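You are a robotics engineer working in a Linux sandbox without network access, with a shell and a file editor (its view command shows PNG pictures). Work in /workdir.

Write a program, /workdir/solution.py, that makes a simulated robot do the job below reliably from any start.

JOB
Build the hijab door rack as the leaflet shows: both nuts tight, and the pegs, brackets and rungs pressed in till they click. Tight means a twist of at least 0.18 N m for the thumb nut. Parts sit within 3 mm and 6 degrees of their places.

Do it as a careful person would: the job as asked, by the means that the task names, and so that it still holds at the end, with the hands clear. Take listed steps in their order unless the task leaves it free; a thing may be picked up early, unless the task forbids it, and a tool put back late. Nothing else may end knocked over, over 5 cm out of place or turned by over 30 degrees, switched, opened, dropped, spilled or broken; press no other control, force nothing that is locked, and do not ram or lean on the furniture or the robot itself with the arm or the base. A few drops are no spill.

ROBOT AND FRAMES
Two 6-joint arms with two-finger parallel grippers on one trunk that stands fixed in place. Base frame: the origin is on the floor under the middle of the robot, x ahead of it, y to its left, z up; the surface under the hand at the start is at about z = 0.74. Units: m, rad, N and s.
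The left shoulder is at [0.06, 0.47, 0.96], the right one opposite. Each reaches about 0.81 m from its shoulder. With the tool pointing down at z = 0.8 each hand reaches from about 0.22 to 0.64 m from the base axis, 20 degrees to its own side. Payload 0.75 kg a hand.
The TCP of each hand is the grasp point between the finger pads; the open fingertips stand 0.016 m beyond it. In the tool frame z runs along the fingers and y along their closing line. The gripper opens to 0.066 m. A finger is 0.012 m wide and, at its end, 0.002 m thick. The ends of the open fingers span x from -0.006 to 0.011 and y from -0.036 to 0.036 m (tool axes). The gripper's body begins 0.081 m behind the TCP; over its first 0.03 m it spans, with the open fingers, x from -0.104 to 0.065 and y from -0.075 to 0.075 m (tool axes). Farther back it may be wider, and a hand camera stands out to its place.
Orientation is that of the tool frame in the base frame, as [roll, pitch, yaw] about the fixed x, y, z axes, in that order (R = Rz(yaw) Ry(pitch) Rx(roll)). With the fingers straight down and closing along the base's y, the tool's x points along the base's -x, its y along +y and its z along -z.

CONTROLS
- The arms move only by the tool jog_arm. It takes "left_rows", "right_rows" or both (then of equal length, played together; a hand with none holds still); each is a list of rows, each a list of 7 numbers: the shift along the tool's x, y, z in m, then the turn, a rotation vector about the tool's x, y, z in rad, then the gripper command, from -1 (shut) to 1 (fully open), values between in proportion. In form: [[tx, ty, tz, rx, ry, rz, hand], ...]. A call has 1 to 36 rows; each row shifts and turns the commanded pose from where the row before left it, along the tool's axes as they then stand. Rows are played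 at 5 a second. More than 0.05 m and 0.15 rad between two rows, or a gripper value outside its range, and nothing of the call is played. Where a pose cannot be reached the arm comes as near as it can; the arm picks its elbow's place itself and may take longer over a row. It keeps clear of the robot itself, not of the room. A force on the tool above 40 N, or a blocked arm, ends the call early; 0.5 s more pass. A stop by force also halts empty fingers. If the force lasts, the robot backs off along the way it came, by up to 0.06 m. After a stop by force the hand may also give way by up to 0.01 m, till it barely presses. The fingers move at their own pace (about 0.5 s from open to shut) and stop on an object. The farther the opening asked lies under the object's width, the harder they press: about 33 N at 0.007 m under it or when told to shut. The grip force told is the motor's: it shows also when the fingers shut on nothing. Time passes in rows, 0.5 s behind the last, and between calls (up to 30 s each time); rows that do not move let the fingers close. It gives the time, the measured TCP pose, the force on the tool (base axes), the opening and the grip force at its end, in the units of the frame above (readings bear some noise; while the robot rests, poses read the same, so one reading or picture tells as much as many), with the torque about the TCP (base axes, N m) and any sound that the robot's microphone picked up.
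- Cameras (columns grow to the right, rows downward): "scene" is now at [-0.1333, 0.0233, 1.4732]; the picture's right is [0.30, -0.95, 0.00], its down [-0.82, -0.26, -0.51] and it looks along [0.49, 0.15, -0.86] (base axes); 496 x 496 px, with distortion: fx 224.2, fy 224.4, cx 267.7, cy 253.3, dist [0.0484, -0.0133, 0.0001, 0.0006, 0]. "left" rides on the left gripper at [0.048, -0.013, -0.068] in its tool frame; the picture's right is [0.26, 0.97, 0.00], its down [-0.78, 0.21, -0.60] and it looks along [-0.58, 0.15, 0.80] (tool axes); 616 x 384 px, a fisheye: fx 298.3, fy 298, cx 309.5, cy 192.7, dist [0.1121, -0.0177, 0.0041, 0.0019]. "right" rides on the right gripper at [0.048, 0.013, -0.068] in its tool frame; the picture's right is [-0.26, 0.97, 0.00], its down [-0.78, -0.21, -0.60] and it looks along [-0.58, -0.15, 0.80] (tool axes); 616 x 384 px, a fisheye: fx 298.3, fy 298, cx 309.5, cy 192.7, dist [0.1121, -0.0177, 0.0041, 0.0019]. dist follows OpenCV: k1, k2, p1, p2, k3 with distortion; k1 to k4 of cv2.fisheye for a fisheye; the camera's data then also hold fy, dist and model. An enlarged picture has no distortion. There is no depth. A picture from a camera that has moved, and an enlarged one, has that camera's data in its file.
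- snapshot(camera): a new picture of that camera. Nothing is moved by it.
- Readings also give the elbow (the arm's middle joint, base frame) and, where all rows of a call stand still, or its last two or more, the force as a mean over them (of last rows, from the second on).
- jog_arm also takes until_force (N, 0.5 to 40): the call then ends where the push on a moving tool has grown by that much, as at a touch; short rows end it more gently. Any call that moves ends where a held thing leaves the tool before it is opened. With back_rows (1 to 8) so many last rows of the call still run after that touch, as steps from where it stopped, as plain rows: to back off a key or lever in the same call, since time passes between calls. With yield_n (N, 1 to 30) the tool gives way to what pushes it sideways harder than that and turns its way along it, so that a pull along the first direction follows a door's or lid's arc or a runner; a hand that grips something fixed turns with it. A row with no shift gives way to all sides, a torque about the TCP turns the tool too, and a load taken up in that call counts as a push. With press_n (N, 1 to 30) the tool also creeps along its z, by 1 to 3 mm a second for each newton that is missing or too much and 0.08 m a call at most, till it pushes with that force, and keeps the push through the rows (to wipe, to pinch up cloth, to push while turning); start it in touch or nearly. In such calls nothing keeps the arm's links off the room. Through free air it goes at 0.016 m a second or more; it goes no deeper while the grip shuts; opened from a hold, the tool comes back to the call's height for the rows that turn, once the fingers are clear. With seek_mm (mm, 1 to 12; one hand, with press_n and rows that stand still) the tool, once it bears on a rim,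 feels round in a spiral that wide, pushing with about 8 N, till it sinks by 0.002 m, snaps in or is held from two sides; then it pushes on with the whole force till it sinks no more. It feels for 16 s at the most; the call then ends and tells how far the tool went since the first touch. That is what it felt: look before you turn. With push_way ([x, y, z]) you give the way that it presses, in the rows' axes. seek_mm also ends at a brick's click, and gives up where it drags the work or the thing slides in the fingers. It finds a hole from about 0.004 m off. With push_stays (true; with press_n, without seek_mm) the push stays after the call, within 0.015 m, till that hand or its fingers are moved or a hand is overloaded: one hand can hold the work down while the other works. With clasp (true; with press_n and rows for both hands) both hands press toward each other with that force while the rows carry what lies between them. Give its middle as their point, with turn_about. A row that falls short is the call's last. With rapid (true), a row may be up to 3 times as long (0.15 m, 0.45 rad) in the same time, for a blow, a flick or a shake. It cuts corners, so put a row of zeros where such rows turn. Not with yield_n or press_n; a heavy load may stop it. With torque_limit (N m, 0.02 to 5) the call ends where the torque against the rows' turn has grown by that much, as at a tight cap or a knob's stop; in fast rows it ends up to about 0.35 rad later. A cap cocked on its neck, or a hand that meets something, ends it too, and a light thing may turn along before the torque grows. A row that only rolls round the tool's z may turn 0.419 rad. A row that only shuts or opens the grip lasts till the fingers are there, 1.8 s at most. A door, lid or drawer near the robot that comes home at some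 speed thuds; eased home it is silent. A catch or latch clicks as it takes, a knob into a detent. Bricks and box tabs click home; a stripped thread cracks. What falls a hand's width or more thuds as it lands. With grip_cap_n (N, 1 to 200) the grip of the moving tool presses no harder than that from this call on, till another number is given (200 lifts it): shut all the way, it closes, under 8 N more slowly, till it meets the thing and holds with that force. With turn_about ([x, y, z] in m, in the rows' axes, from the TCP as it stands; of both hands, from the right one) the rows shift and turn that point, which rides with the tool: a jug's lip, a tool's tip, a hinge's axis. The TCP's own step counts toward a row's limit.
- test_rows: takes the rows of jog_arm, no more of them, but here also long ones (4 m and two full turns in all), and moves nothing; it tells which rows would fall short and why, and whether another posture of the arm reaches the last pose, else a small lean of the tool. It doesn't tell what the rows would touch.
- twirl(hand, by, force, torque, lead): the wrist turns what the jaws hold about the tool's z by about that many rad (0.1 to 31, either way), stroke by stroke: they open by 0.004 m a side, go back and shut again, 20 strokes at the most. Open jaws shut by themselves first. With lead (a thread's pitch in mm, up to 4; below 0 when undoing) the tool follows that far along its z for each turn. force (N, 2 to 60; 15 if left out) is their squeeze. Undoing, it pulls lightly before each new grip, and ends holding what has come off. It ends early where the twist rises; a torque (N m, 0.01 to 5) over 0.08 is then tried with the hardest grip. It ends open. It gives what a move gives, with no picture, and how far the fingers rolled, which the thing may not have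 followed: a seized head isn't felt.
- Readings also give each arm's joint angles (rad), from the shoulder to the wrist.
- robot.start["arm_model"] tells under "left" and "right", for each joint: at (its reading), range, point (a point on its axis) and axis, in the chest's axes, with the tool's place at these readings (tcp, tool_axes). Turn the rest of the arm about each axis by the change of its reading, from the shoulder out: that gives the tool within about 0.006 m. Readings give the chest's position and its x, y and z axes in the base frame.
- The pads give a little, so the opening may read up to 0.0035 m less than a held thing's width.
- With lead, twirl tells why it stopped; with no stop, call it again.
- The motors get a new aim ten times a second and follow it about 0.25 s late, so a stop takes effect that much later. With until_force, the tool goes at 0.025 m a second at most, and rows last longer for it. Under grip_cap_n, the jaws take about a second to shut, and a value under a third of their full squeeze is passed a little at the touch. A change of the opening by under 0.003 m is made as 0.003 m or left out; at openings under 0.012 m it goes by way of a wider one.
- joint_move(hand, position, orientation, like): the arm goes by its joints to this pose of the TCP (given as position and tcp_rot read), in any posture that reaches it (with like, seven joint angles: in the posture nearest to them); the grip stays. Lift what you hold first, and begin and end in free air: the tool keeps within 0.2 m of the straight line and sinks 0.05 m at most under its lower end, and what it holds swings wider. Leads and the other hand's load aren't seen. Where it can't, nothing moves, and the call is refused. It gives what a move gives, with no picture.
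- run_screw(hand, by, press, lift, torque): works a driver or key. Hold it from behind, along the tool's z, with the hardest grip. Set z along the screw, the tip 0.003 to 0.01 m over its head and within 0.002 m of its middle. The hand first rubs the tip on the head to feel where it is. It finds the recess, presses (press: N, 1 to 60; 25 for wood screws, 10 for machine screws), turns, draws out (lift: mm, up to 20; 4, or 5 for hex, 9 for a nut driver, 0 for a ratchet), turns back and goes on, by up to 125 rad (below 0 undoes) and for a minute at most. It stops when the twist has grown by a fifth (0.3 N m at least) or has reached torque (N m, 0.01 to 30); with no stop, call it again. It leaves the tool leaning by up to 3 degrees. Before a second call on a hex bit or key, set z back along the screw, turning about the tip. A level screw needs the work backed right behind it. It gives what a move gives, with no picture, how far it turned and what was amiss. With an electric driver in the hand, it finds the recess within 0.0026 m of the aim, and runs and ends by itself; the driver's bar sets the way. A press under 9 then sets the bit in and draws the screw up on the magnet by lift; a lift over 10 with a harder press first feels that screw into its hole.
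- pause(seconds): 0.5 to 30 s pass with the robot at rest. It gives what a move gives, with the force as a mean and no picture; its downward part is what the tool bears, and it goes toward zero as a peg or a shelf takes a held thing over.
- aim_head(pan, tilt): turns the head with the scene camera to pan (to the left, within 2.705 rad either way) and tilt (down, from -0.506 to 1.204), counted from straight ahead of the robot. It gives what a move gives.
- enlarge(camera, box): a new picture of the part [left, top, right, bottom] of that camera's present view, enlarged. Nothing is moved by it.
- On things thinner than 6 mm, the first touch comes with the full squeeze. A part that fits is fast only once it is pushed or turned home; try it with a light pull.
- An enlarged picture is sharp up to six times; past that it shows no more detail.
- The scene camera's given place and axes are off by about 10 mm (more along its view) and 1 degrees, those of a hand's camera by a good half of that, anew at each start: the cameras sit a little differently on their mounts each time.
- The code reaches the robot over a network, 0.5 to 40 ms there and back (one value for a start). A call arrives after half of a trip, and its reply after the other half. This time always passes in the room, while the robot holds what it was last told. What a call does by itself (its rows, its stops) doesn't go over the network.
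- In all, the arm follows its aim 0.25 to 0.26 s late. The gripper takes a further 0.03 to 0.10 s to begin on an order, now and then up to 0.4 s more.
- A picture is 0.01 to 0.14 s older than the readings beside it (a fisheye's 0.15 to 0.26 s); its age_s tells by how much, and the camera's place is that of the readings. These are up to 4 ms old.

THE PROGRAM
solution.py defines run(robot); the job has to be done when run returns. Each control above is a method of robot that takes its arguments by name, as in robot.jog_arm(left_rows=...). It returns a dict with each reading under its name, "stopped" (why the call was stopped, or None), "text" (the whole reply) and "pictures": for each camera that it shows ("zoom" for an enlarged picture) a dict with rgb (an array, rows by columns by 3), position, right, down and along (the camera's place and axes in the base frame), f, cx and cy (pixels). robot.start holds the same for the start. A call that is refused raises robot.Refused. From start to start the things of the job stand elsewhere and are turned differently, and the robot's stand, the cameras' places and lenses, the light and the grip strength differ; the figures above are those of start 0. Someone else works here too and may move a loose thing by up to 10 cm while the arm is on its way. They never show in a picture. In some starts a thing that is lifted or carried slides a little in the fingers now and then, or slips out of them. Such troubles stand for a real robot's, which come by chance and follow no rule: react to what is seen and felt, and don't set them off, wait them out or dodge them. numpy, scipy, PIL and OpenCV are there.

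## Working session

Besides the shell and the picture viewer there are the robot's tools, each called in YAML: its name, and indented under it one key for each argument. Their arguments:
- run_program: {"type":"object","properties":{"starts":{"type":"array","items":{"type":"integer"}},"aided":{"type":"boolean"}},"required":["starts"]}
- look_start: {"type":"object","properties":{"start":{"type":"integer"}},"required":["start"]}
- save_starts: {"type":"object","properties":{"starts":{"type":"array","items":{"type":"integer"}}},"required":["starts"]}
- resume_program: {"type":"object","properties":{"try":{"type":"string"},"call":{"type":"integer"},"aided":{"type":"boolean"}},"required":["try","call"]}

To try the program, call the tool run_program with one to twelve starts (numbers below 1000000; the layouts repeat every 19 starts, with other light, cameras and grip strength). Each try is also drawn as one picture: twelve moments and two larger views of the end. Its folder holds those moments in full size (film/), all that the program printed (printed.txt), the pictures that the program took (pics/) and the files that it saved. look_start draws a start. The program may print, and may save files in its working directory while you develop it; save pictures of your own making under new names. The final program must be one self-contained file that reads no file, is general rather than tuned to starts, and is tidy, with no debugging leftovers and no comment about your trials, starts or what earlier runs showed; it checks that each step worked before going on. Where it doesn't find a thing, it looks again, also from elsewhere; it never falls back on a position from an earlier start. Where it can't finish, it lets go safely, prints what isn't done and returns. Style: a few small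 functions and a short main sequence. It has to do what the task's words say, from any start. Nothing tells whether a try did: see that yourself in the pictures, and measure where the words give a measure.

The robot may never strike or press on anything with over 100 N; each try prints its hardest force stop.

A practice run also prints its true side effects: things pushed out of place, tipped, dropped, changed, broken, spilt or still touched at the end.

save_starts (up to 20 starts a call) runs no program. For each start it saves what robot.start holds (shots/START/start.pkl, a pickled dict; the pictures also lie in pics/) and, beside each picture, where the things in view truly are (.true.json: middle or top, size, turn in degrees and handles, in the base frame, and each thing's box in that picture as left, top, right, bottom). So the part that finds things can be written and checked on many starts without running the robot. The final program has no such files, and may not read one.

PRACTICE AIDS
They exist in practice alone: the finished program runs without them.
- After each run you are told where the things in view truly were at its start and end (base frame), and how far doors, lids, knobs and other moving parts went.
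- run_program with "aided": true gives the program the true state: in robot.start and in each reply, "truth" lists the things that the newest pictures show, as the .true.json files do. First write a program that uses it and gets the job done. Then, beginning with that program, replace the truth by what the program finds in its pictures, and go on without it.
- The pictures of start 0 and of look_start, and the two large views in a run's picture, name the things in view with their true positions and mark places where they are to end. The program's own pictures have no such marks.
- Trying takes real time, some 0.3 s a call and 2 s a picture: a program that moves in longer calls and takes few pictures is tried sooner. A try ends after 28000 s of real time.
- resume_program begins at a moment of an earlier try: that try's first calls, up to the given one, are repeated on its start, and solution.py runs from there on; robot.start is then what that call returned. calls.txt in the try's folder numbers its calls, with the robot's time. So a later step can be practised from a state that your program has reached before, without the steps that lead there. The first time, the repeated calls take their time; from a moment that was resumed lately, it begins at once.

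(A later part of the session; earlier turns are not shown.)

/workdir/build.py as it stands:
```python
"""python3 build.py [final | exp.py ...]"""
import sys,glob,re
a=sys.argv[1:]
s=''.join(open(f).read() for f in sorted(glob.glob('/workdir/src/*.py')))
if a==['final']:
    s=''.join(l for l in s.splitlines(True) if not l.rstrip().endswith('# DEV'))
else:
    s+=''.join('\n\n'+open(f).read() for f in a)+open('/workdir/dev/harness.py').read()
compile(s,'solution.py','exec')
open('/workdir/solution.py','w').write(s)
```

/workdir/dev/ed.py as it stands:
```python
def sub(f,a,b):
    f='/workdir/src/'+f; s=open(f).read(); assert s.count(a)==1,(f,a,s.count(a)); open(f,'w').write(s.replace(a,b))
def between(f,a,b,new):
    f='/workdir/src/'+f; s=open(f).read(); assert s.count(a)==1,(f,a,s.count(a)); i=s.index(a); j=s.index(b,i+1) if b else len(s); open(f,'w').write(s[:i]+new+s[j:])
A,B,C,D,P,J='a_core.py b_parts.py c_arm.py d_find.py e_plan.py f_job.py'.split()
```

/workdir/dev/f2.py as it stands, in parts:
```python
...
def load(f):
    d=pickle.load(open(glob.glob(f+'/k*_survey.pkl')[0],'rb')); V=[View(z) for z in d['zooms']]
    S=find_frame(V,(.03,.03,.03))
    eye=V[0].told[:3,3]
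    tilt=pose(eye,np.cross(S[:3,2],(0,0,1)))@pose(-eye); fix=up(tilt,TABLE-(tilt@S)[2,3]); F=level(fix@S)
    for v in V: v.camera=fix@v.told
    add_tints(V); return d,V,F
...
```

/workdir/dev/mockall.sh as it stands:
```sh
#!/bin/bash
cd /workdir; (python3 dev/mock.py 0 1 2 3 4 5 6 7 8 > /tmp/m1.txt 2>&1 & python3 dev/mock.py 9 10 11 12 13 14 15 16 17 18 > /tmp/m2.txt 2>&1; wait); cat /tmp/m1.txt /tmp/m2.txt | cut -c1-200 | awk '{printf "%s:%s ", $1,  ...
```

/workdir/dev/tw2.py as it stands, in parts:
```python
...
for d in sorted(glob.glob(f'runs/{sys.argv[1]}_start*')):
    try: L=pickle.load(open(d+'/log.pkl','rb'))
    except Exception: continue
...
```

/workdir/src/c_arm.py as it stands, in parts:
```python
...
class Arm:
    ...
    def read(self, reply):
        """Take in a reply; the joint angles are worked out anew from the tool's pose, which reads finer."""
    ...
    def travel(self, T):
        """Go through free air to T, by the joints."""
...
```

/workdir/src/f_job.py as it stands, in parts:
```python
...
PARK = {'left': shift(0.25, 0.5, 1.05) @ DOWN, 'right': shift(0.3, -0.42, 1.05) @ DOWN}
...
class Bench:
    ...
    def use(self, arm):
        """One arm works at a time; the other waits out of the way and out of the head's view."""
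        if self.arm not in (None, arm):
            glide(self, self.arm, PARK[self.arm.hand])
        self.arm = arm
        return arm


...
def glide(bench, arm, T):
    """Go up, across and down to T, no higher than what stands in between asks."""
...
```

```bash
cd /workdir && python3 - <<'EOF'
exec(open('/workdir/dev/ed.py').read())
sub(J, '''        """One arm works at a time; the other waits out of the way and out of the head's view."""
        if self.arm not in (None, arm):
            glide(self, self.arm, PARK[self.arm.hand])
''', '''        """One arm works at a time; the other waits out of the head's view, and takes up its reckoning anew there."""
        if self.arm not in (None, arm):
            glide(self, self.arm, PARK[self.arm.hand])
            self.arm.travel(PARK[self.arm.hand])
''')
import pickle,glob
for d in sorted(glob.glob('runs/050_*')):
    L=pickle.load(open(d+'/log.pkl','rb'))
    h=[r['text'].partition('heard')[2].split('\n')[0] for n,name,a,r in L if 'heard' in r['text']]
    import collections
    print(d[5:],dict(collections.Counter(h)))
EOF
grep -n "\.use(" src/f_job.py
```

```text
050_start100 {': snap': 14}
050_start101 {': snap': 14}
050_start102 {': snap': 14}
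050_start103 {': snap': 14}
050_start104 {': snap': 14}
050_start105 {': snap': 14}
050_start106 {': snap': 14}
050_start107 {': snap': 14}
050_start108 {': snap': 14}
050_start109 {': snap': 14}
050_start110 {': snap': 14}
050_start111 {': snap': 14}
111:    bench.use(None)
187:    bench.use(arm)
238:        slide, arm = plan_slide(bench, goal), bench.use(bench.left)
260:        arm = bench.use(bench.left if y > 0 else bench.right)
274:        arm, arm.opening = bench.use(choice.arm), OPEN
302:    arm, noted, grip = bench.use(choice.arm), choice.poses[0], choice.grip
338:    load, arm, kind = bench.load, bench.use(bench.load.arm), bench.load.kind
443:    load, arm, dots = bench.load, bench.use(bench.load.arm), cKDTree(bench.dots())
516:    arm = bench.use(choice.arm)
560:    arm = bench.use(bench.right)
630:    bench.use(None)
632:    bench.use(bench.right).line(up(bench.right.goal, 0.04))
```

View /workdir/runs/050_start109/film.png

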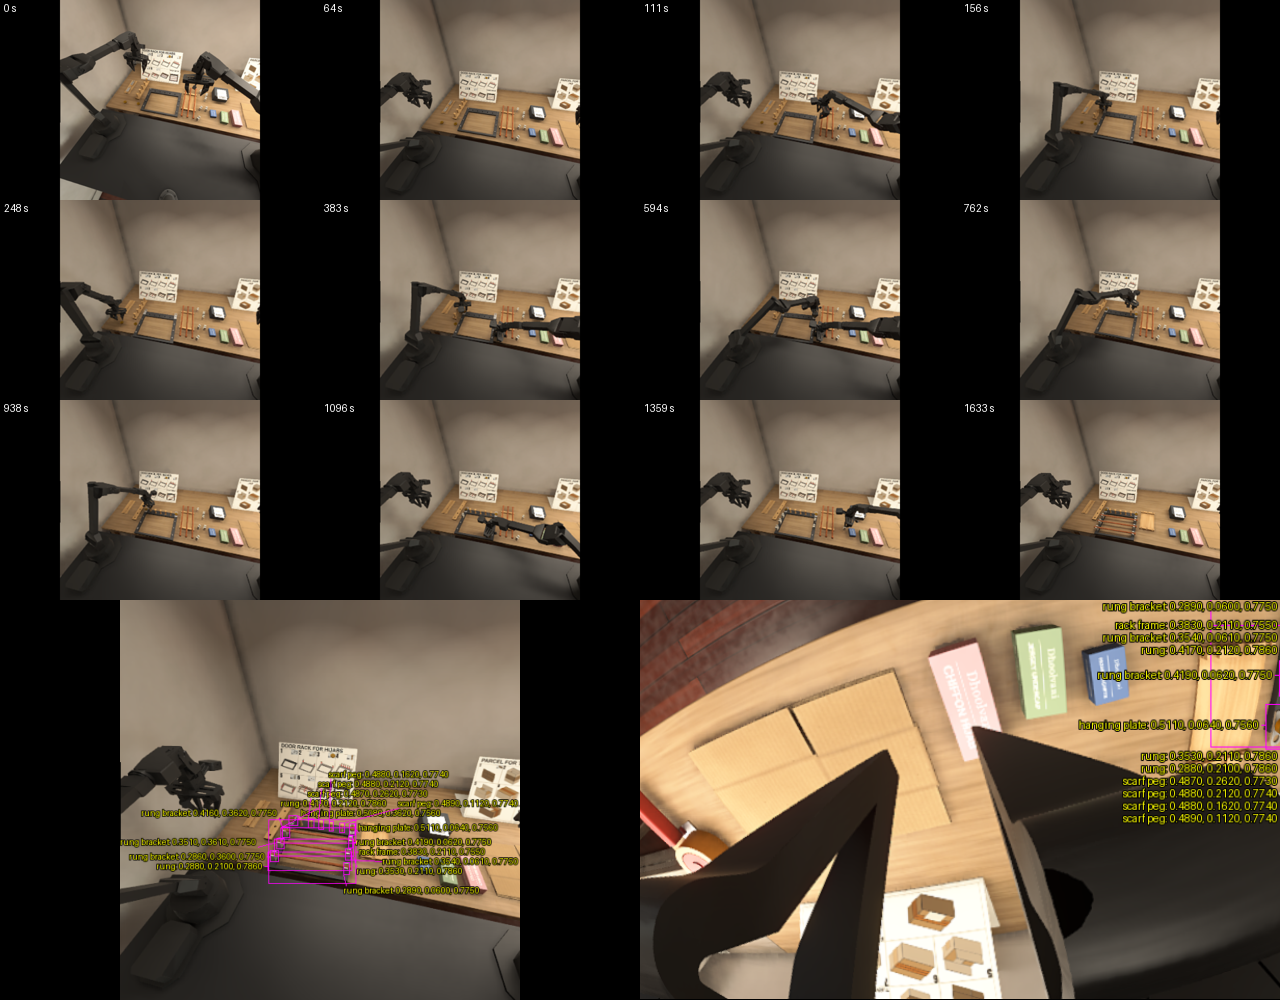

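```bash
cd /workdir && python3 build.py && bash dev/mockall.sh && python3 build.py final && awk 'length>120 {print NR": "$0}' solution.py; grep -n "DEV\|note(\|show(\|keep(\|open(\|truth" solution.py; wc -l solution.py; md5sum solution.py; rm -rf /tmp/src_051; cp -r src /tmp/src_051
```

```text
0:ok 1:ok 2:ok 3:ok 4:ok 5:ok 6:ok 7:ok 8:ok 9:ok 10:ok 11:ok 12:ok 13:ok 14:ok 15:ok 16:ok 17:ok 18:ok 
1690 solution.py
5a9472c3a68926f0baff8afabd0d2cd1  solution.py
```

run_program:
  starts: [112,113,114,115,116,117,118,119,120,121,122,123]

```text
start 112: the program ran to its end; ended at 1707 s after 1394 calls; force stops 0; side effects: none; picture: runs/051_start112/film.png
truly, at the start (base frame, m): rack frame middle [0.486, 0.226, 0.755], turned -92.0 degrees; hanging plate middle [0.488, 0.567, 0.755], turned -99.0 degrees; hanging plate middle [0.585, 0.552, 0.755], turned -99.0 degrees; rung bracket middle [0.298, -0.153, 0.761], turned -129.0 degrees; rung bracket middle [0.47, -0.201, 0.761], turned -109.0 degrees; rung bracket middle [0.349, -0.15, 0.761], turned -64.0 degrees; rung bracket middle [0.507, -0.163, 0.761], turned -77.0 degrees; rung bracket middle [0.598, -0.181, 0.761], turned -97.0 degrees; rung bracket middle [0.531, -0.208, 0.761], turned -95.0 degrees; rung middle [0.49, 0.027, 0.759], turned 1.0 degrees; rung middle [0.49, -0.021, 0.759], turned 1.0 degrees; rung middle [0.491, -0.069, 0.759], turned 1.0 degrees; scarf peg middle [0.367, 0.436, 0.773], turned 95.0 degrees; scarf peg middle [0.42, 0.441, 0.773], turned 95.0 degrees; scarf peg middle [0.474, 0.446, 0.773], turned 95.0 degrees; scarf peg middle [0.528, 0.451, 0.773], turned 95.0 degrees
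truly, at the end (base frame, m): rack frame middle [0.385, 0.211, 0.755], turned -89.0 degrees; hanging plate middle [0.515, 0.063, 0.756], turned -90.0 degrees; hanging plate middle [0.509, 0.363, 0.756], turned -88.0 degrees; rung bracket middle [0.357, 0.06, 0.775], turned -91.0 degrees; rung bracket middle [0.422, 0.061, 0.775], turned -89.0 degrees; rung bracket middle [0.292, 0.059, 0.775], turned -89.0 degrees; rung bracket middle [0.287, 0.359, 0.775], turned 92.0 degrees; rung bracket middle [0.417, 0.361, 0.775], turned 92.0 degrees; rung bracket middle [0.352, 0.36, 0.775], turned 91.0 degrees; rung middle [0.42, 0.211, 0.786], turned -89.0 degrees; rung middle [0.355, 0.21, 0.786], turned -89.0 degrees; rung middle [0.29, 0.209, 0.786], turned 91.0 degrees; scarf peg middle [0.488, 0.312, 0.773], turned 61.0 degrees; scarf peg middle [0.489, 0.262, 0.773], turned 62.0 degrees; scarf peg middle [0.49, 0.212, 0.773], turned 62.0 degrees; scarf peg middle [0.491, 0.162, 0.773], turned 62.0 degrees

start 113: the program ran to its end; ended at 1710 s after 1353 calls; force stops 0; side effects: none; picture: runs/051_start113/film.png
truly, at the start (base frame, m): rack frame middle [0.427, 0.226, 0.755], turned -82.0 degrees; hanging plate middle [0.525, 0.58, 0.755], turned -101.0 degrees; hanging plate middle [0.621, 0.56, 0.755], turned -101.0 degrees; rung bracket middle [0.293, -0.174, 0.761], turned -110.0 degrees; rung bracket middle [0.503, -0.19, 0.761], turned -116.0 degrees; rung bracket middle [0.35, -0.156, 0.761], turned -122.0 degrees; rung bracket middle [0.474, -0.15, 0.761], turned -95.0 degrees; rung bracket middle [0.667, -0.04, 0.761], turned -67.0 degrees; rung bracket middle [0.672, -0.164, 0.761], turned -88.0 degrees; rung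 middle [0.445, -0.002, 0.759], turned 5.0 degrees; rung middle [0.449, -0.05, 0.759], turned 5.0 degrees; rung middle [0.453, -0.098, 0.759], turned 5.0 degrees; scarf peg middle [0.352, 0.453, 0.773], turned 91.0 degrees; scarf peg middle [0.406, 0.454, 0.773], turned 91.0 degrees; scarf peg middle [0.46, 0.455, 0.773], turned 91.0 degrees; scarf peg middle [0.514, 0.456, 0.773], turned 91.0 degrees
truly, at the end (base frame, m): rack frame middle [0.386, 0.228, 0.755], turned -89.0 degrees; hanging plate middle [0.509, 0.38, 0.756], turned -88.0 degrees; hanging plate middle [0.516, 0.08, 0.756], turned -89.0 degrees; rung bracket middle [0.294, 0.076, 0.775], turned -89.0 degrees; rung bracket middle [0.287, 0.376, 0.775], turned -89.0 degrees; rung bracket middle [0.359, 0.077, 0.775], turned -89.0 degrees; rung bracket middle [0.424, 0.079, 0.775], turned -89.0 degrees; rung bracket middle [0.352, 0.377, 0.775], turned -88.0 degrees; rung bracket middle [0.417, 0.379, 0.775], turned -89.0 degrees; rung middle [0.421, 0.229, 0.786], turned -89.0 degrees; rung middle [0.356, 0.227, 0.786], turned -89.0 degrees; rung middle [0.291, 0.226, 0.786], turned 91.0 degrees; scarf peg middle [0.488, 0.33, 0.774], turned 62.0 degrees; scarf peg middle [0.489, 0.28, 0.774], turned 62.0 degrees; scarf peg middle [0.49, 0.23, 0.774], turned 62.0 degrees; scarf peg middle [0.492, 0.18, 0.773], turned 61.0 degrees

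start 114: the program ran to its end; ended at 1587 s after 1288 calls; force stops 0; side effects: none; picture: runs/051_start114/film.png
truly, at the start (base frame, m): rack frame middle [0.501, 0.216, 0.755], turned -87.0 degrees; hanging plate middle [0.499, 0.559, 0.755], turned -85.0 degrees; hanging plate middle [0.596, 0.568, 0.755], turned -85.0 degrees; rung bracket middle [0.448, -0.211, 0.761], turned -89.0 degrees; rung bracket middle [0.359, -0.174, 0.761], turned -100.0 degrees; rung bracket middle [0.494, -0.184, 0.761], turned -83.0 degrees; rung bracket middle [0.483, -0.146, 0.761], turned -86.0 degrees; rung bracket middle [0.612, -0.178, 0.761], turned -90.0 degrees; rung bracket middle [0.554, -0.183, 0.761], turned -98.0 degrees; rung middle [0.455, -0.009, 0.759], turned 1.0 degrees; rung middle [0.456, -0.057, 0.759], turned 1.0 degrees; rung middle [0.456, -0.105, 0.759], turned 1.0 degrees; scarf peg middle [0.379, 0.457, 0.773], turned 82.0 degrees; scarf peg middle [0.432, 0.45, 0.773], turned 82.0 degrees; scarf peg middle [0.486, 0.442, 0.773], turned 82.0 degrees; scarf peg middle [0.539, 0.435, 0.773], turned 82.0 degrees
truly, at the end (base frame, m): rack frame middle [0.387, 0.205, 0.755], turned -90.0 degrees; hanging plate middle [0.513, 0.054, 0.756], turned -91.0 degrees; hanging plate middle [0.514, 0.354, 0.756], turned -91.0 degrees; rung bracket middle [0.291, 0.056, 0.775], turned -90.0 degrees; rung bracket middle [0.421, 0.055, 0.775], turned -90.0 degrees; rung bracket middle [0.293, 0.356, 0.775], turned -90.0 degrees; rung bracket middle [0.356, 0.055, 0.775], turned -90.0 degrees; rung bracket middle [0.423, 0.355, 0.775], turned 89.0 degrees; rung bracket middle [0.358, 0.355, 0.775], turned 89.0 degrees;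 rung middle [0.422, 0.205, 0.786], turned -90.0 degrees; rung middle [0.357, 0.205, 0.786], turned -90.0 degrees; rung middle [0.292, 0.206, 0.786], turned 90.0 degrees; scarf peg middle [0.493, 0.304, 0.774], turned 38.0 degrees; scarf peg middle [0.492, 0.254, 0.773], turned 60.0 degrees; scarf peg middle [0.492, 0.204, 0.773], turned 59.0 degrees; scarf peg middle [0.491, 0.154, 0.774], turned 59.0 degrees

start 115: the program ran to its end; ended at 1604 s after 1322 calls; force stops 0; side effects: none; picture: runs/051_start115/film.png
truly, at the start (base frame, m): rack frame middle [0.461, 0.211, 0.755], turned -89.0 degrees; hanging plate middle [0.466, 0.555, 0.755], turned -93.0 degrees; hanging plate middle [0.564, 0.549, 0.755], turned -93.0 degrees; rung bracket middle [0.307, -0.131, 0.761], turned -65.0 degrees; rung bracket middle [0.453, -0.204, 0.761], turned -71.0 degrees; rung bracket middle [0.513, -0.188, 0.761], turned -54.0 degrees; rung bracket middle [0.457, -0.157, 0.761], turned -98.0 degrees; rung bracket middle [0.59, -0.182, 0.761], turned -78.0 degrees; rung bracket middle [0.576, -0.132, 0.761], turned -87.0 degrees; rung middle [0.462, 0.008, 0.759], turned -1.0 degrees; rung middle [0.461, -0.04, 0.759], turned -1.0 degrees; rung middle [0.46, -0.088, 0.759], turned -1.0 degrees; scarf peg middle [0.397, 0.435, 0.773], turned 91.0 degrees; scarf peg middle [0.451, 0.436, 0.773], turned 91.0 degrees; scarf peg middle [0.505, 0.436, 0.773], turned 91.0 degrees; scarf peg middle [0.559, 0.437, 0.773], turned 91.0 degrees
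truly, at the end (base frame, m): rack frame middle [0.382, 0.222, 0.755], turned -90.0 degrees; hanging plate middle [0.508, 0.072, 0.756], turned -90.0 degrees; hanging plate middle [0.509, 0.372, 0.756], turned -90.0 degrees; rung bracket middle [0.417, 0.372, 0.775], turned -90.0 degrees; rung bracket middle [0.352, 0.072, 0.775], turned -90.0 degrees; rung bracket middle [0.287, 0.072, 0.775], turned 90.0 degrees; rung bracket middle [0.417, 0.072, 0.775], turned -90.0 degrees; rung bracket middle [0.352, 0.372, 0.775], turned 91.0 degrees; rung bracket middle [0.287, 0.372, 0.775], turned 91.0 degrees; rung middle [0.417, 0.222, 0.786], turned -90.0 degrees; rung middle [0.352, 0.222, 0.786], turned -90.0 degrees; rung middle [0.287, 0.222, 0.786], turned 90.0 degrees; scarf peg middle [0.487, 0.272, 0.773], turned 61.0 degrees; scarf peg middle [0.487, 0.222, 0.773], turned 61.0 degrees; scarf peg middle [0.487, 0.172, 0.774], turned 60.0 degrees; scarf peg middle [0.486, 0.122, 0.774], turned 61.0 degrees

start 116: the program ran to its end; ended at 2026 s after 1644 calls; force stops 1, the hardest at 40 N; side effects: none; picture: runs/051_start116/film.png
truly, at the start (base frame, m): rack frame middle [0.441, 0.232, 0.755], turned -87.0 degrees; hanging plate middle [0.539, 0.539, 0.755], turned -90.0 degrees; hanging plate middle [0.637, 0.539, 0.755], turned -90.0 degrees; rung bracket middle [0.331, -0.17, 0.761], turned -114.0 degrees; rung bracket middle [0.39, -0.148, 0.761], turned -64.0 degrees; rung bracket middle [0.313, -0.125, 0.761], turned -103.0 degrees; rung bracket middle [0.464, -0.152, 0.761], turned -77.0 degrees; rung bracket middle [0.552, -0.158, 0.761], turned -63.0 degrees; rung bracket middle [0.62, -0.131, 0.761],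 turned -51.0 degrees; rung middle [0.453, 0.018, 0.759], turned 1.0 degrees; rung middle [0.454, -0.03, 0.759], turned 1.0 degrees; rung middle [0.455, -0.078, 0.759], turned 1.0 degrees; scarf peg middle [0.323, 0.461, 0.773], turned 90.0 degrees; scarf peg middle [0.377, 0.461, 0.773], turned 90.0 degrees; scarf peg middle [0.431, 0.46, 0.773], turned 90.0 degrees; scarf peg middle [0.485, 0.46, 0.773], turned 90.0 degrees
truly, at the end (base frame, m): rack frame middle [0.393, 0.224, 0.755], turned -90.0 degrees; hanging plate middle [0.52, 0.375, 0.756], turned -90.0 degrees; hanging plate middle [0.52, 0.075, 0.756], turned -90.0 degrees; rung bracket middle [0.364, 0.074, 0.775], turned -90.0 degrees; rung bracket middle [0.299, 0.074, 0.775], turned -88.0 degrees; rung bracket middle [0.427, 0.374, 0.775], turned -91.0 degrees; rung bracket middle [0.429, 0.074, 0.775], turned -89.0 degrees; rung bracket middle [0.297, 0.374, 0.775], turned 90.0 degrees; rung bracket middle [0.362, 0.374, 0.775], turned 90.0 degrees; rung middle [0.428, 0.224, 0.786], turned -90.0 degrees; rung middle [0.363, 0.224, 0.786], turned -90.0 degrees; rung middle [0.222, 0.026, 0.052], turned 124.0 degrees; scarf peg middle [0.497, 0.325, 0.774], turned 60.0 degrees; scarf peg middle [0.498, 0.275, 0.773], turned 61.0 degrees; scarf peg middle [0.498, 0.225, 0.773], turned 61.0 degrees; scarf peg middle [0.498, 0.175, 0.773], turned 61.0 degrees
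Stopped because the rung is not in the fingers. Not done: rung

start 117: the program ran to its end; ended at 1635 s after 1325 calls; force stops 0; side effects: none; picture: runs/051_start117/film.png
truly, at the start (base frame, m): rack frame middle [0.458, 0.213, 0.755], turned -85.0 degrees; hanging plate middle [0.482, 0.528, 0.755], turned -77.0 degrees; hanging plate middle [0.578, 0.55, 0.755], turned -77.0 degrees; rung bracket middle [0.301, -0.173, 0.761], turned -61.0 degrees; rung bracket middle [0.409, -0.187, 0.761], turned -69.0 degrees; rung bracket middle [0.352, -0.168, 0.761], turned -97.0 degrees; rung bracket middle [0.486, -0.157, 0.761], turned -104.0 degrees; rung bracket middle [0.559, -0.165, 0.761], turned -76.0 degrees; rung bracket middle [0.657, -0.17, 0.761], turned -85.0 degrees; rung middle [0.518, 0.003, 0.759], turned -2.0 degrees; rung middle [0.516, -0.045, 0.759], turned -2.0 degrees; rung middle [0.514, -0.093, 0.759], turned -2.0 degrees; scarf peg middle [0.317, 0.443, 0.773], turned 86.0 degrees; scarf peg middle [0.371, 0.44, 0.773], turned 86.0 degrees; scarf peg middle [0.425, 0.436, 0.773], turned 86.0 degrees; scarf peg middle [0.479, 0.433, 0.773], turned 86.0 degrees
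truly, at the end (base frame, m): rack frame middle [0.388, 0.22, 0.755], turned -91.0 degrees; hanging plate middle [0.512, 0.066, 0.756], turned -93.0 degrees; hanging plate middle [0.518, 0.366, 0.756], turned -91.0 degrees; rung bracket middle [0.355, 0.07, 0.775], turned -91.0 degrees; rung bracket middle [0.29, 0.072, 0.775], turned -91.0 degrees; rung bracket middle [0.42, 0.069, 0.775], turned -91.0 degrees; rung bracket middle [0.296, 0.372, 0.775], turned -91.0 degrees; rung bracket middle [0.361, 0.37, 0.775], turned 89.0 degrees; rung bracket middle [0.426, 0.369, 0.775], turned -91.0 degrees; rung middle [0.423, 0.219, 0.786], turned -91.0 degrees; rung middle [0.358, 0.22, 0.786], turned -91.0 degrees; rung middle [0.293, 0.222, 0.786], turned 89.0 degrees; scarf peg middle [0.494, 0.317, 0.774], turned 60.0 degrees; scarf peg middle [0.494, 0.267, 0.774], turned 59.0 degrees; scarf peg middle [0.493, 0.217, 0.774], turned 59.0 degrees; scarf peg middle [0.492, 0.167, 0.774], turned 59.0 degrees

start 118: the program ran to its end; ended at 1764 s after 1438 calls; force stops 0; side effects: none; picture: runs/051_start118/film.png
truly, at the start (base frame, m): rack frame middle [0.488, 0.224, 0.755], turned -91.0 degrees; hanging plate middle [0.492, 0.543, 0.755], turned -77.0 degrees; hanging plate middle [0.587, 0.565, 0.755], turned -77.0 degrees; rung bracket middle [0.288, -0.102, 0.761], turned -116.0 degrees; rung bracket middle [0.297, -0.148, 0.761], turned -110.0 degrees; rung bracket middle [0.354, -0.17, 0.761], turned -91.0 degrees; rung bracket middle [0.416, -0.175, 0.761], turned -132.0 degrees; rung bracket middle [0.466, -0.197, 0.761], turned -102.0 degrees; rung bracket middle [0.592, -0.159, 0.761], turned -114.0 degrees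; rung middle [0.569, 0.021, 0.759], turned -1.0 degrees; rung middle [0.568, -0.027, 0.759], turned -1.0 degrees; rung middle [0.568, -0.075, 0.759], turned -1.0 degrees; scarf peg middle [0.356, 0.443, 0.773], turned 91.0 degrees; scarf peg middle [0.41, 0.444, 0.773], turned 91.0 degrees; scarf peg middle [0.464, 0.445, 0.773], turned 91.0 degrees; scarf peg middle [0.518, 0.446, 0.773], turned 91.0 degrees
truly, at the end (base frame, m): rack frame middle [0.382, 0.234, 0.755], turned -91.0 degrees; hanging plate middle [0.507, 0.081, 0.756], turned -91.0 degrees; hanging plate middle [0.511, 0.382, 0.756], turned -90.0 degrees; rung bracket middle [0.419, 0.383, 0.775], turned -91.0 degrees; rung bracket middle [0.286, 0.085, 0.775], turned -91.0 degrees; rung bracket middle [0.351, 0.084, 0.775], turned -91.0 degrees; rung bracket middle [0.416, 0.083, 0.775], turned -90.0 degrees; rung bracket middle [0.289, 0.385, 0.775], turned -91.0 degrees; rung bracket middle [0.354, 0.384, 0.775], turned -90.0 degrees; rung middle [0.417, 0.233, 0.786], turned -91.0 degrees; rung middle [0.352, 0.234, 0.786], turned 89.0 degrees; rung middle [0.287, 0.235, 0.786], turned 89.0 degrees; scarf peg middle [0.488, 0.332, 0.774], turned 60.0 degrees; scarf peg middle [0.488, 0.282, 0.773], turned 59.0 degrees; scarf peg middle [0.487, 0.232, 0.773], turned 58.0 degrees; scarf peg middle [0.487, 0.182, 0.773], turned 59.0 degrees

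start 119: the program ran to its end; ended at 1812 s after 1458 calls; force stops 0; side effects: none; picture: runs/051_start119/film.png
truly, at the start (base frame, m): rack frame middle [0.484, 0.203, 0.755], turned -87.0 degrees; hanging plate middle [0.461, 0.574, 0.755], turned -84.0 degrees; hanging plate middle [0.559, 0.584, 0.755], turned -84.0 degrees; rung bracket middle [0.324, -0.189, 0.761], turned -128.0 degrees; rung bracket middle [0.399, -0.193, 0.761], turned -118.0 degrees; rung bracket middle [0.375, -0.138, 0.761], turned -55.0 degrees; rung bracket middle [0.557, -0.182, 0.761], turned -111.0 degrees; rung bracket middle [0.661, -0.162, 0.761], turned -100.0 degrees; rung bracket middle [0.616, -0.172, 0.761], turned -103.0 degrees; rung middle [0.465, 0.003, 0.759], turned 0.0 degrees; rung middle [0.465, -0.045, 0.759], turned 0.0 degrees; rung middle [0.465, -0.093, 0.759], turned 0.0 degrees; scarf peg middle [0.344, 0.463, 0.773], turned 88.0 degrees; scarf peg middle [0.398, 0.461, 0.773], turned 88.0 degrees; scarf peg middle [0.452, 0.46, 0.773], turned 88.0 degrees; scarf peg middle [0.506, 0.458, 0.773], turned 88.0 degrees
truly, at the end (base frame, m): rack frame middle [0.389, 0.224, 0.755], turned -89.0 degrees; hanging plate middle [0.518, 0.075, 0.756], turned -91.0 degrees; hanging plate middle [0.515, 0.375, 0.756], turned -89.0 degrees; rung bracket middle [0.296, 0.073, 0.775], turned -87.0 degrees; rung bracket middle [0.426, 0.074, 0.775], turned -89.0 degrees; rung bracket middle [0.361, 0.074, 0.775], turned -88.0 degrees; rung bracket middle [0.292, 0.373, 0.775], turned 91.0 degrees; rung bracket middle [0.422, 0.374, 0.775], turned -90.0 degrees; rung bracket middle [0.357, 0.374, 0.775], turned 91.0 degrees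; rung middle [0.424, 0.224, 0.786], turned -89.0 degrees; rung middle [0.359, 0.224, 0.786], turned -89.0 degrees; rung middle [0.294, 0.223, 0.786], turned 91.0 degrees; scarf peg middle [0.493, 0.325, 0.774], turned 61.0 degrees; scarf peg middle [0.494, 0.275, 0.773], turned 62.0 degrees; scarf peg middle [0.494, 0.225, 0.773], turned 61.0 degrees; scarf peg middle [0.495, 0.175, 0.773], turned 61.0 degrees

start 120: the program ran to its end; ended at 1698 s after 1421 calls; force stops 0; side effects: none; picture: runs/051_start120/film.png
truly, at the start (base frame, m): rack frame middle [0.464, 0.217, 0.755], turned -96.0 degrees; hanging plate middle [0.489, 0.575, 0.755], turned -94.0 degrees; hanging plate middle [0.587, 0.568, 0.755], turned -94.0 degrees; rung bracket middle [0.33, -0.185, 0.761], turned -101.0 degrees; rung bracket middle [0.377, -0.187, 0.761], turned -83.0 degrees; rung bracket middle [0.422, -0.176, 0.761], turned -104.0 degrees; rung bracket middle [0.499, -0.15, 0.761], turned -73.0 degrees; rung bracket middle [0.663, -0.085, 0.761], turned -87.0 degrees; rung bracket middle [0.621, -0.193, 0.761], turned -55.0 degrees; rung middle [0.438, -0.006, 0.759], turned 3.0 degrees; rung middle [0.44, -0.054, 0.759], turned 3.0 degrees; rung middle [0.442, -0.102, 0.759], turned 3.0 degrees; scarf peg middle [0.368, 0.442, 0.773], turned 93.0 degrees; scarf peg middle [0.422, 0.445, 0.773], turned 93.0 degrees; scarf peg middle [0.476, 0.448, 0.773], turned 93.0 degrees; scarf peg middle [0.53, 0.451, 0.773], turned 93.0 degrees
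truly, at the end (base frame, m): rack frame middle [0.387, 0.21, 0.755], turned -90.0 degrees; hanging plate middle [0.515, 0.06, 0.756], turned -90.0 degrees; hanging plate middle [0.514, 0.361, 0.756], turned -89.0 degrees; rung bracket middle [0.423, 0.06, 0.775], turned -90.0 degrees; rung bracket middle [0.358, 0.06, 0.775], turned -91.0 degrees; rung bracket middle [0.293, 0.06, 0.775], turned -90.0 degrees; rung bracket middle [0.292, 0.36, 0.775], turned 91.0 degrees; rung bracket middle [0.422, 0.36, 0.775], turned -90.0 degrees; rung bracket middle [0.357, 0.36, 0.775], turned 90.0 degrees; rung middle [0.422, 0.21, 0.786], turned -90.0 degrees; rung middle [0.357, 0.21, 0.786], turned -90.0 degrees; rung middle [0.292, 0.21, 0.786], turned 90.0 degrees; scarf peg middle [0.492, 0.31, 0.773], turned 60.0 degrees; scarf peg middle [0.492, 0.26, 0.774], turned 61.0 degrees; scarf peg middle [0.492, 0.21, 0.773], turned 61.0 degrees; scarf peg middle [0.493, 0.16, 0.773], turned 61.0 degrees

start 121: the program ran to its end; ended at 1615 s after 1343 calls; force stops 0; side effects: none; picture: runs/051_start121/film.png
truly, at the start (base frame, m): rack frame middle [0.462, 0.219, 0.755], turned -85.0 degrees; hanging plate middle [0.494, 0.565, 0.755], turned -91.0 degrees; hanging plate middle [0.592, 0.563, 0.755], turned -91.0 degrees; rung bracket middle [0.291, -0.162, 0.761], turned -98.0 degrees; rung bracket middle [0.375, -0.174, 0.761], turned -92.0 degrees; rung bracket middle [0.443, -0.181, 0.761], turned -70.0 degrees; rung bracket middle [0.508, -0.167, 0.761], turned -95.0 degrees; rung bracket middle [0.673, -0.136, 0.761], turned -125.0 degrees; rung bracket middle [0.621, -0.166, 0.761], turned -94.0 degrees; rung middle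 [0.44, -0.006, 0.759], turned -1.0 degrees; rung middle [0.439, -0.054, 0.759], turned -1.0 degrees; rung middle [0.438, -0.102, 0.759], turned -1.0 degrees; scarf peg middle [0.308, 0.454, 0.773], turned 85.0 degrees; scarf peg middle [0.362, 0.45, 0.773], turned 85.0 degrees; scarf peg middle [0.416, 0.445, 0.773], turned 85.0 degrees; scarf peg middle [0.469, 0.441, 0.773], turned 85.0 degrees
truly, at the end (base frame, m): rack frame middle [0.392, 0.206, 0.755], turned -91.0 degrees; hanging plate middle [0.517, 0.053, 0.756], turned -92.0 degrees; hanging plate middle [0.522, 0.354, 0.756], turned -91.0 degrees; rung bracket middle [0.425, 0.055, 0.775], turned -91.0 degrees; rung bracket middle [0.36, 0.056, 0.775], turned -92.0 degrees; rung bracket middle [0.295, 0.057, 0.775], turned -92.0 degrees; rung bracket middle [0.299, 0.357, 0.775], turned 89.0 degrees; rung bracket middle [0.429, 0.355, 0.775], turned -91.0 degrees; rung bracket middle [0.364, 0.356, 0.775], turned 89.0 degrees; rung middle [0.427, 0.205, 0.786], turned -91.0 degrees; rung middle [0.362, 0.206, 0.786], turned -91.0 degrees; rung middle [0.297, 0.207, 0.786], turned 89.0 degrees; scarf peg middle [0.499, 0.304, 0.773], turned 60.0 degrees; scarf peg middle [0.497, 0.254, 0.774], turned 60.0 degrees; scarf peg middle [0.497, 0.204, 0.773], turned 58.0 degrees; scarf peg middle [0.496, 0.154, 0.773], turned 59.0 degrees

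start 122: the program ran to its end; ended at 1748 s after 1398 calls; force stops 0; side effects: none; picture: runs/051_start122/film.png
truly, at the start (base frame, m): rack frame middle [0.508, 0.222, 0.755], turned -92.0 degrees; hanging plate middle [0.591, 0.542, 0.755], turned -92.0 degrees; hanging plate middle [0.689, 0.539, 0.755], turned -92.0 degrees; rung bracket middle [0.359, -0.18, 0.761], turned -80.0 degrees; rung bracket middle [0.293, -0.147, 0.761], turned -87.0 degrees; rung bracket middle [0.454, -0.165, 0.761], turned -64.0 degrees; rung bracket middle [0.399, -0.137, 0.761], turned -73.0 degrees; rung bracket middle [0.519, -0.17, 0.761], turned -72.0 degrees; rung bracket middle [0.634, -0.156, 0.761], turned -115.0 degrees; rung middle [0.447, 0.013, 0.759], turned -4.0 degrees; rung middle [0.444, -0.034, 0.759], turned -4.0 degrees; rung middle [0.441, -0.082, 0.759], turned -4.0 degrees; scarf peg middle [0.381, 0.456, 0.773], turned 87.0 degrees; scarf peg middle [0.435, 0.454, 0.773], turned 87.0 degrees; scarf peg middle [0.489, 0.451, 0.773], turned 87.0 degrees; scarf peg middle [0.542, 0.449, 0.773], turned 87.0 degrees
truly, at the end (base frame, m): rack frame middle [0.383, 0.238, 0.755], turned -90.0 degrees; hanging plate middle [0.51, 0.387, 0.756], turned -91.0 degrees; hanging plate middle [0.51, 0.088, 0.756], turned -90.0 degrees; rung bracket middle [0.353, 0.088, 0.775], turned -90.0 degrees; rung bracket middle [0.417, 0.388, 0.775], turned -89.0 degrees; rung bracket middle [0.418, 0.088, 0.775], turned -91.0 degrees; rung bracket middle [0.288, 0.087, 0.775], turned -91.0 degrees; rung bracket middle [0.287, 0.387, 0.775], turned 90.0 degrees; rung bracket middle [0.352, 0.388, 0.775], turned -90.0 degrees;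 rung middle [0.418, 0.238, 0.786], turned -90.0 degrees; rung middle [0.353, 0.238, 0.786], turned -90.0 degrees; rung middle [0.288, 0.237, 0.786], turned -90.0 degrees; scarf peg middle [0.487, 0.338, 0.774], turned 59.0 degrees; scarf peg middle [0.487, 0.288, 0.773], turned 59.0 degrees; scarf peg middle [0.488, 0.238, 0.773], turned 61.0 degrees; scarf peg middle [0.488, 0.188, 0.773], turned 60.0 degrees

start 123: the program ran to its end; ended at 1761 s after 1409 calls; force stops 0; side effects: none; picture: runs/051_start123/film.png
truly, at the start (base frame, m): rack frame middle [0.453, 0.221, 0.755], turned -80.0 degrees; hanging plate middle [0.46, 0.564, 0.755], turned -92.0 degrees; hanging plate middle [0.558, 0.561, 0.755], turned -92.0 degrees; rung bracket middle [0.307, -0.176, 0.761], turned -66.0 degrees; rung bracket middle [0.442, -0.192, 0.761], turned -54.0 degrees; rung bracket middle [0.453, -0.146, 0.761], turned -95.0 degrees; rung bracket middle [0.385, -0.149, 0.761], turned -58.0 degrees; rung bracket middle [0.49, -0.19, 0.761], turned -98.0 degrees; rung bracket middle [0.513, -0.153, 0.761], turned -105.0 degrees; rung middle [0.475, -0.002, 0.759], turned 0.0 degrees; rung middle [0.475, -0.05, 0.759], turned 0.0 degrees; rung middle [0.475, -0.098, 0.759], turned 0.0 degrees; scarf peg middle [0.368, 0.458, 0.773], turned 87.0 degrees; scarf peg middle [0.422, 0.455, 0.773], turned 87.0 degrees; scarf peg middle [0.476, 0.452, 0.773], turned 87.0 degrees; scarf peg middle [0.53, 0.45, 0.773], turned 87.0 degrees
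truly, at the end (base frame, m): rack frame middle [0.39, 0.209, 0.755], turned -89.0 degrees; hanging plate middle [0.52, 0.06, 0.756], turned -90.0 degrees; hanging plate middle [0.515, 0.36, 0.756], turned -89.0 degrees; rung bracket middle [0.363, 0.058, 0.775], turned -90.0 degrees; rung bracket middle [0.298, 0.057, 0.775], turned -89.0 degrees; rung bracket middle [0.292, 0.357, 0.775], turned 91.0 degrees; rung bracket middle [0.428, 0.059, 0.775], turned -89.0 degrees; rung bracket middle [0.357, 0.358, 0.775], turned 91.0 degrees; rung bracket middle [0.422, 0.359, 0.775], turned -88.0 degrees; rung middle [0.425, 0.209, 0.786], turned -89.0 degrees; rung middle [0.36, 0.208, 0.786], turned -89.0 degrees; rung middle [0.295, 0.207, 0.786], turned 91.0 degrees; scarf peg middle [0.493, 0.311, 0.773], turned 60.0 degrees; scarf peg middle [0.494, 0.261, 0.773], turned 62.0 degrees; scarf peg middle [0.495, 0.211, 0.773], turned 37.0 degrees; scarf peg middle [0.496, 0.161, 0.773], turned 62.0 degrees
```

```bash
cd /workdir && ls runs/051_start116 && ls runs/051_start116/pics | wc -l && ls runs/051_start116/pics | tail -90 | tr '\n' ' '; echo; wc -l runs/051_start116/calls.txt; grep -v "^[0-9]* *jog_arm.*s$" runs/051_start116/calls.txt | head -3; tail -5 runs/051_start116/calls.txt | cut -c1-250; grep -n -i "stop" runs/051_start116/calls.txt | cut -c1-250 | head
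```

```text
calls.txt
film
film.png
pics
printed.txt
solution.py
524
573_left.json 573_left.png 589_left.json 589_left.png 594_left.json 594_left.png 607_left.json 607_left.png 610_left.json 610_left.png 620_left.json 620_left.png 638_left.json 638_left.png 643_left.json 643_left.png 656_left.json 656_left.png 659_left.json 659_left.png 670_left.json 670_left.png 679_left.json 679_left.png 684_left.json 684_left.png 698_left.json 698_left.png 701_left.json 701_left.png 712_left.json 712_left.png 723_left.json 723_left.png 728_left.json 728_left.png 744_left.json 744_left.png 747_left.json 747_left.png 759_scene.json 759_scene.png 760_zoom.json 760_zoom.png 761_zoom.json 761_zoom.png 762_zoom.json 762_zoom.png 765_left.json 765_left.png 775_left.json 775_left.png 798_left.json 798_left.png 804_left.json 804_left.png 818_left.json 818_left.png 821_left.json 821_left.png 832_left.json 832_left.png 854_left.json 854_left.png 859_left.json 859_left.png 873_left.json 873_left.png 878_right.json 878_right.png 895_right.json 895_right.png 910_left.json 910_left.png 921_left.json 921_left.png 934_left.json 934_left.png 939_left.json 939_left.png 952_left.json 952_left.png 957_right.json 957_right.png 968_right.json 968_right.png 986_left.json 986_left.png 997_left.json 997_left.png 
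1644 runs/051_start116/calls.txt
1 0.1 s snapshot
2 3.0 s joint_move
3 3.0 s snapshot
1640 2022.4 s pause
1641 2023.3 s jog_arm
1642 2024.1 s jog_arm
1643 2024.8 s joint_move
1644 2025.5 s joint_move
```

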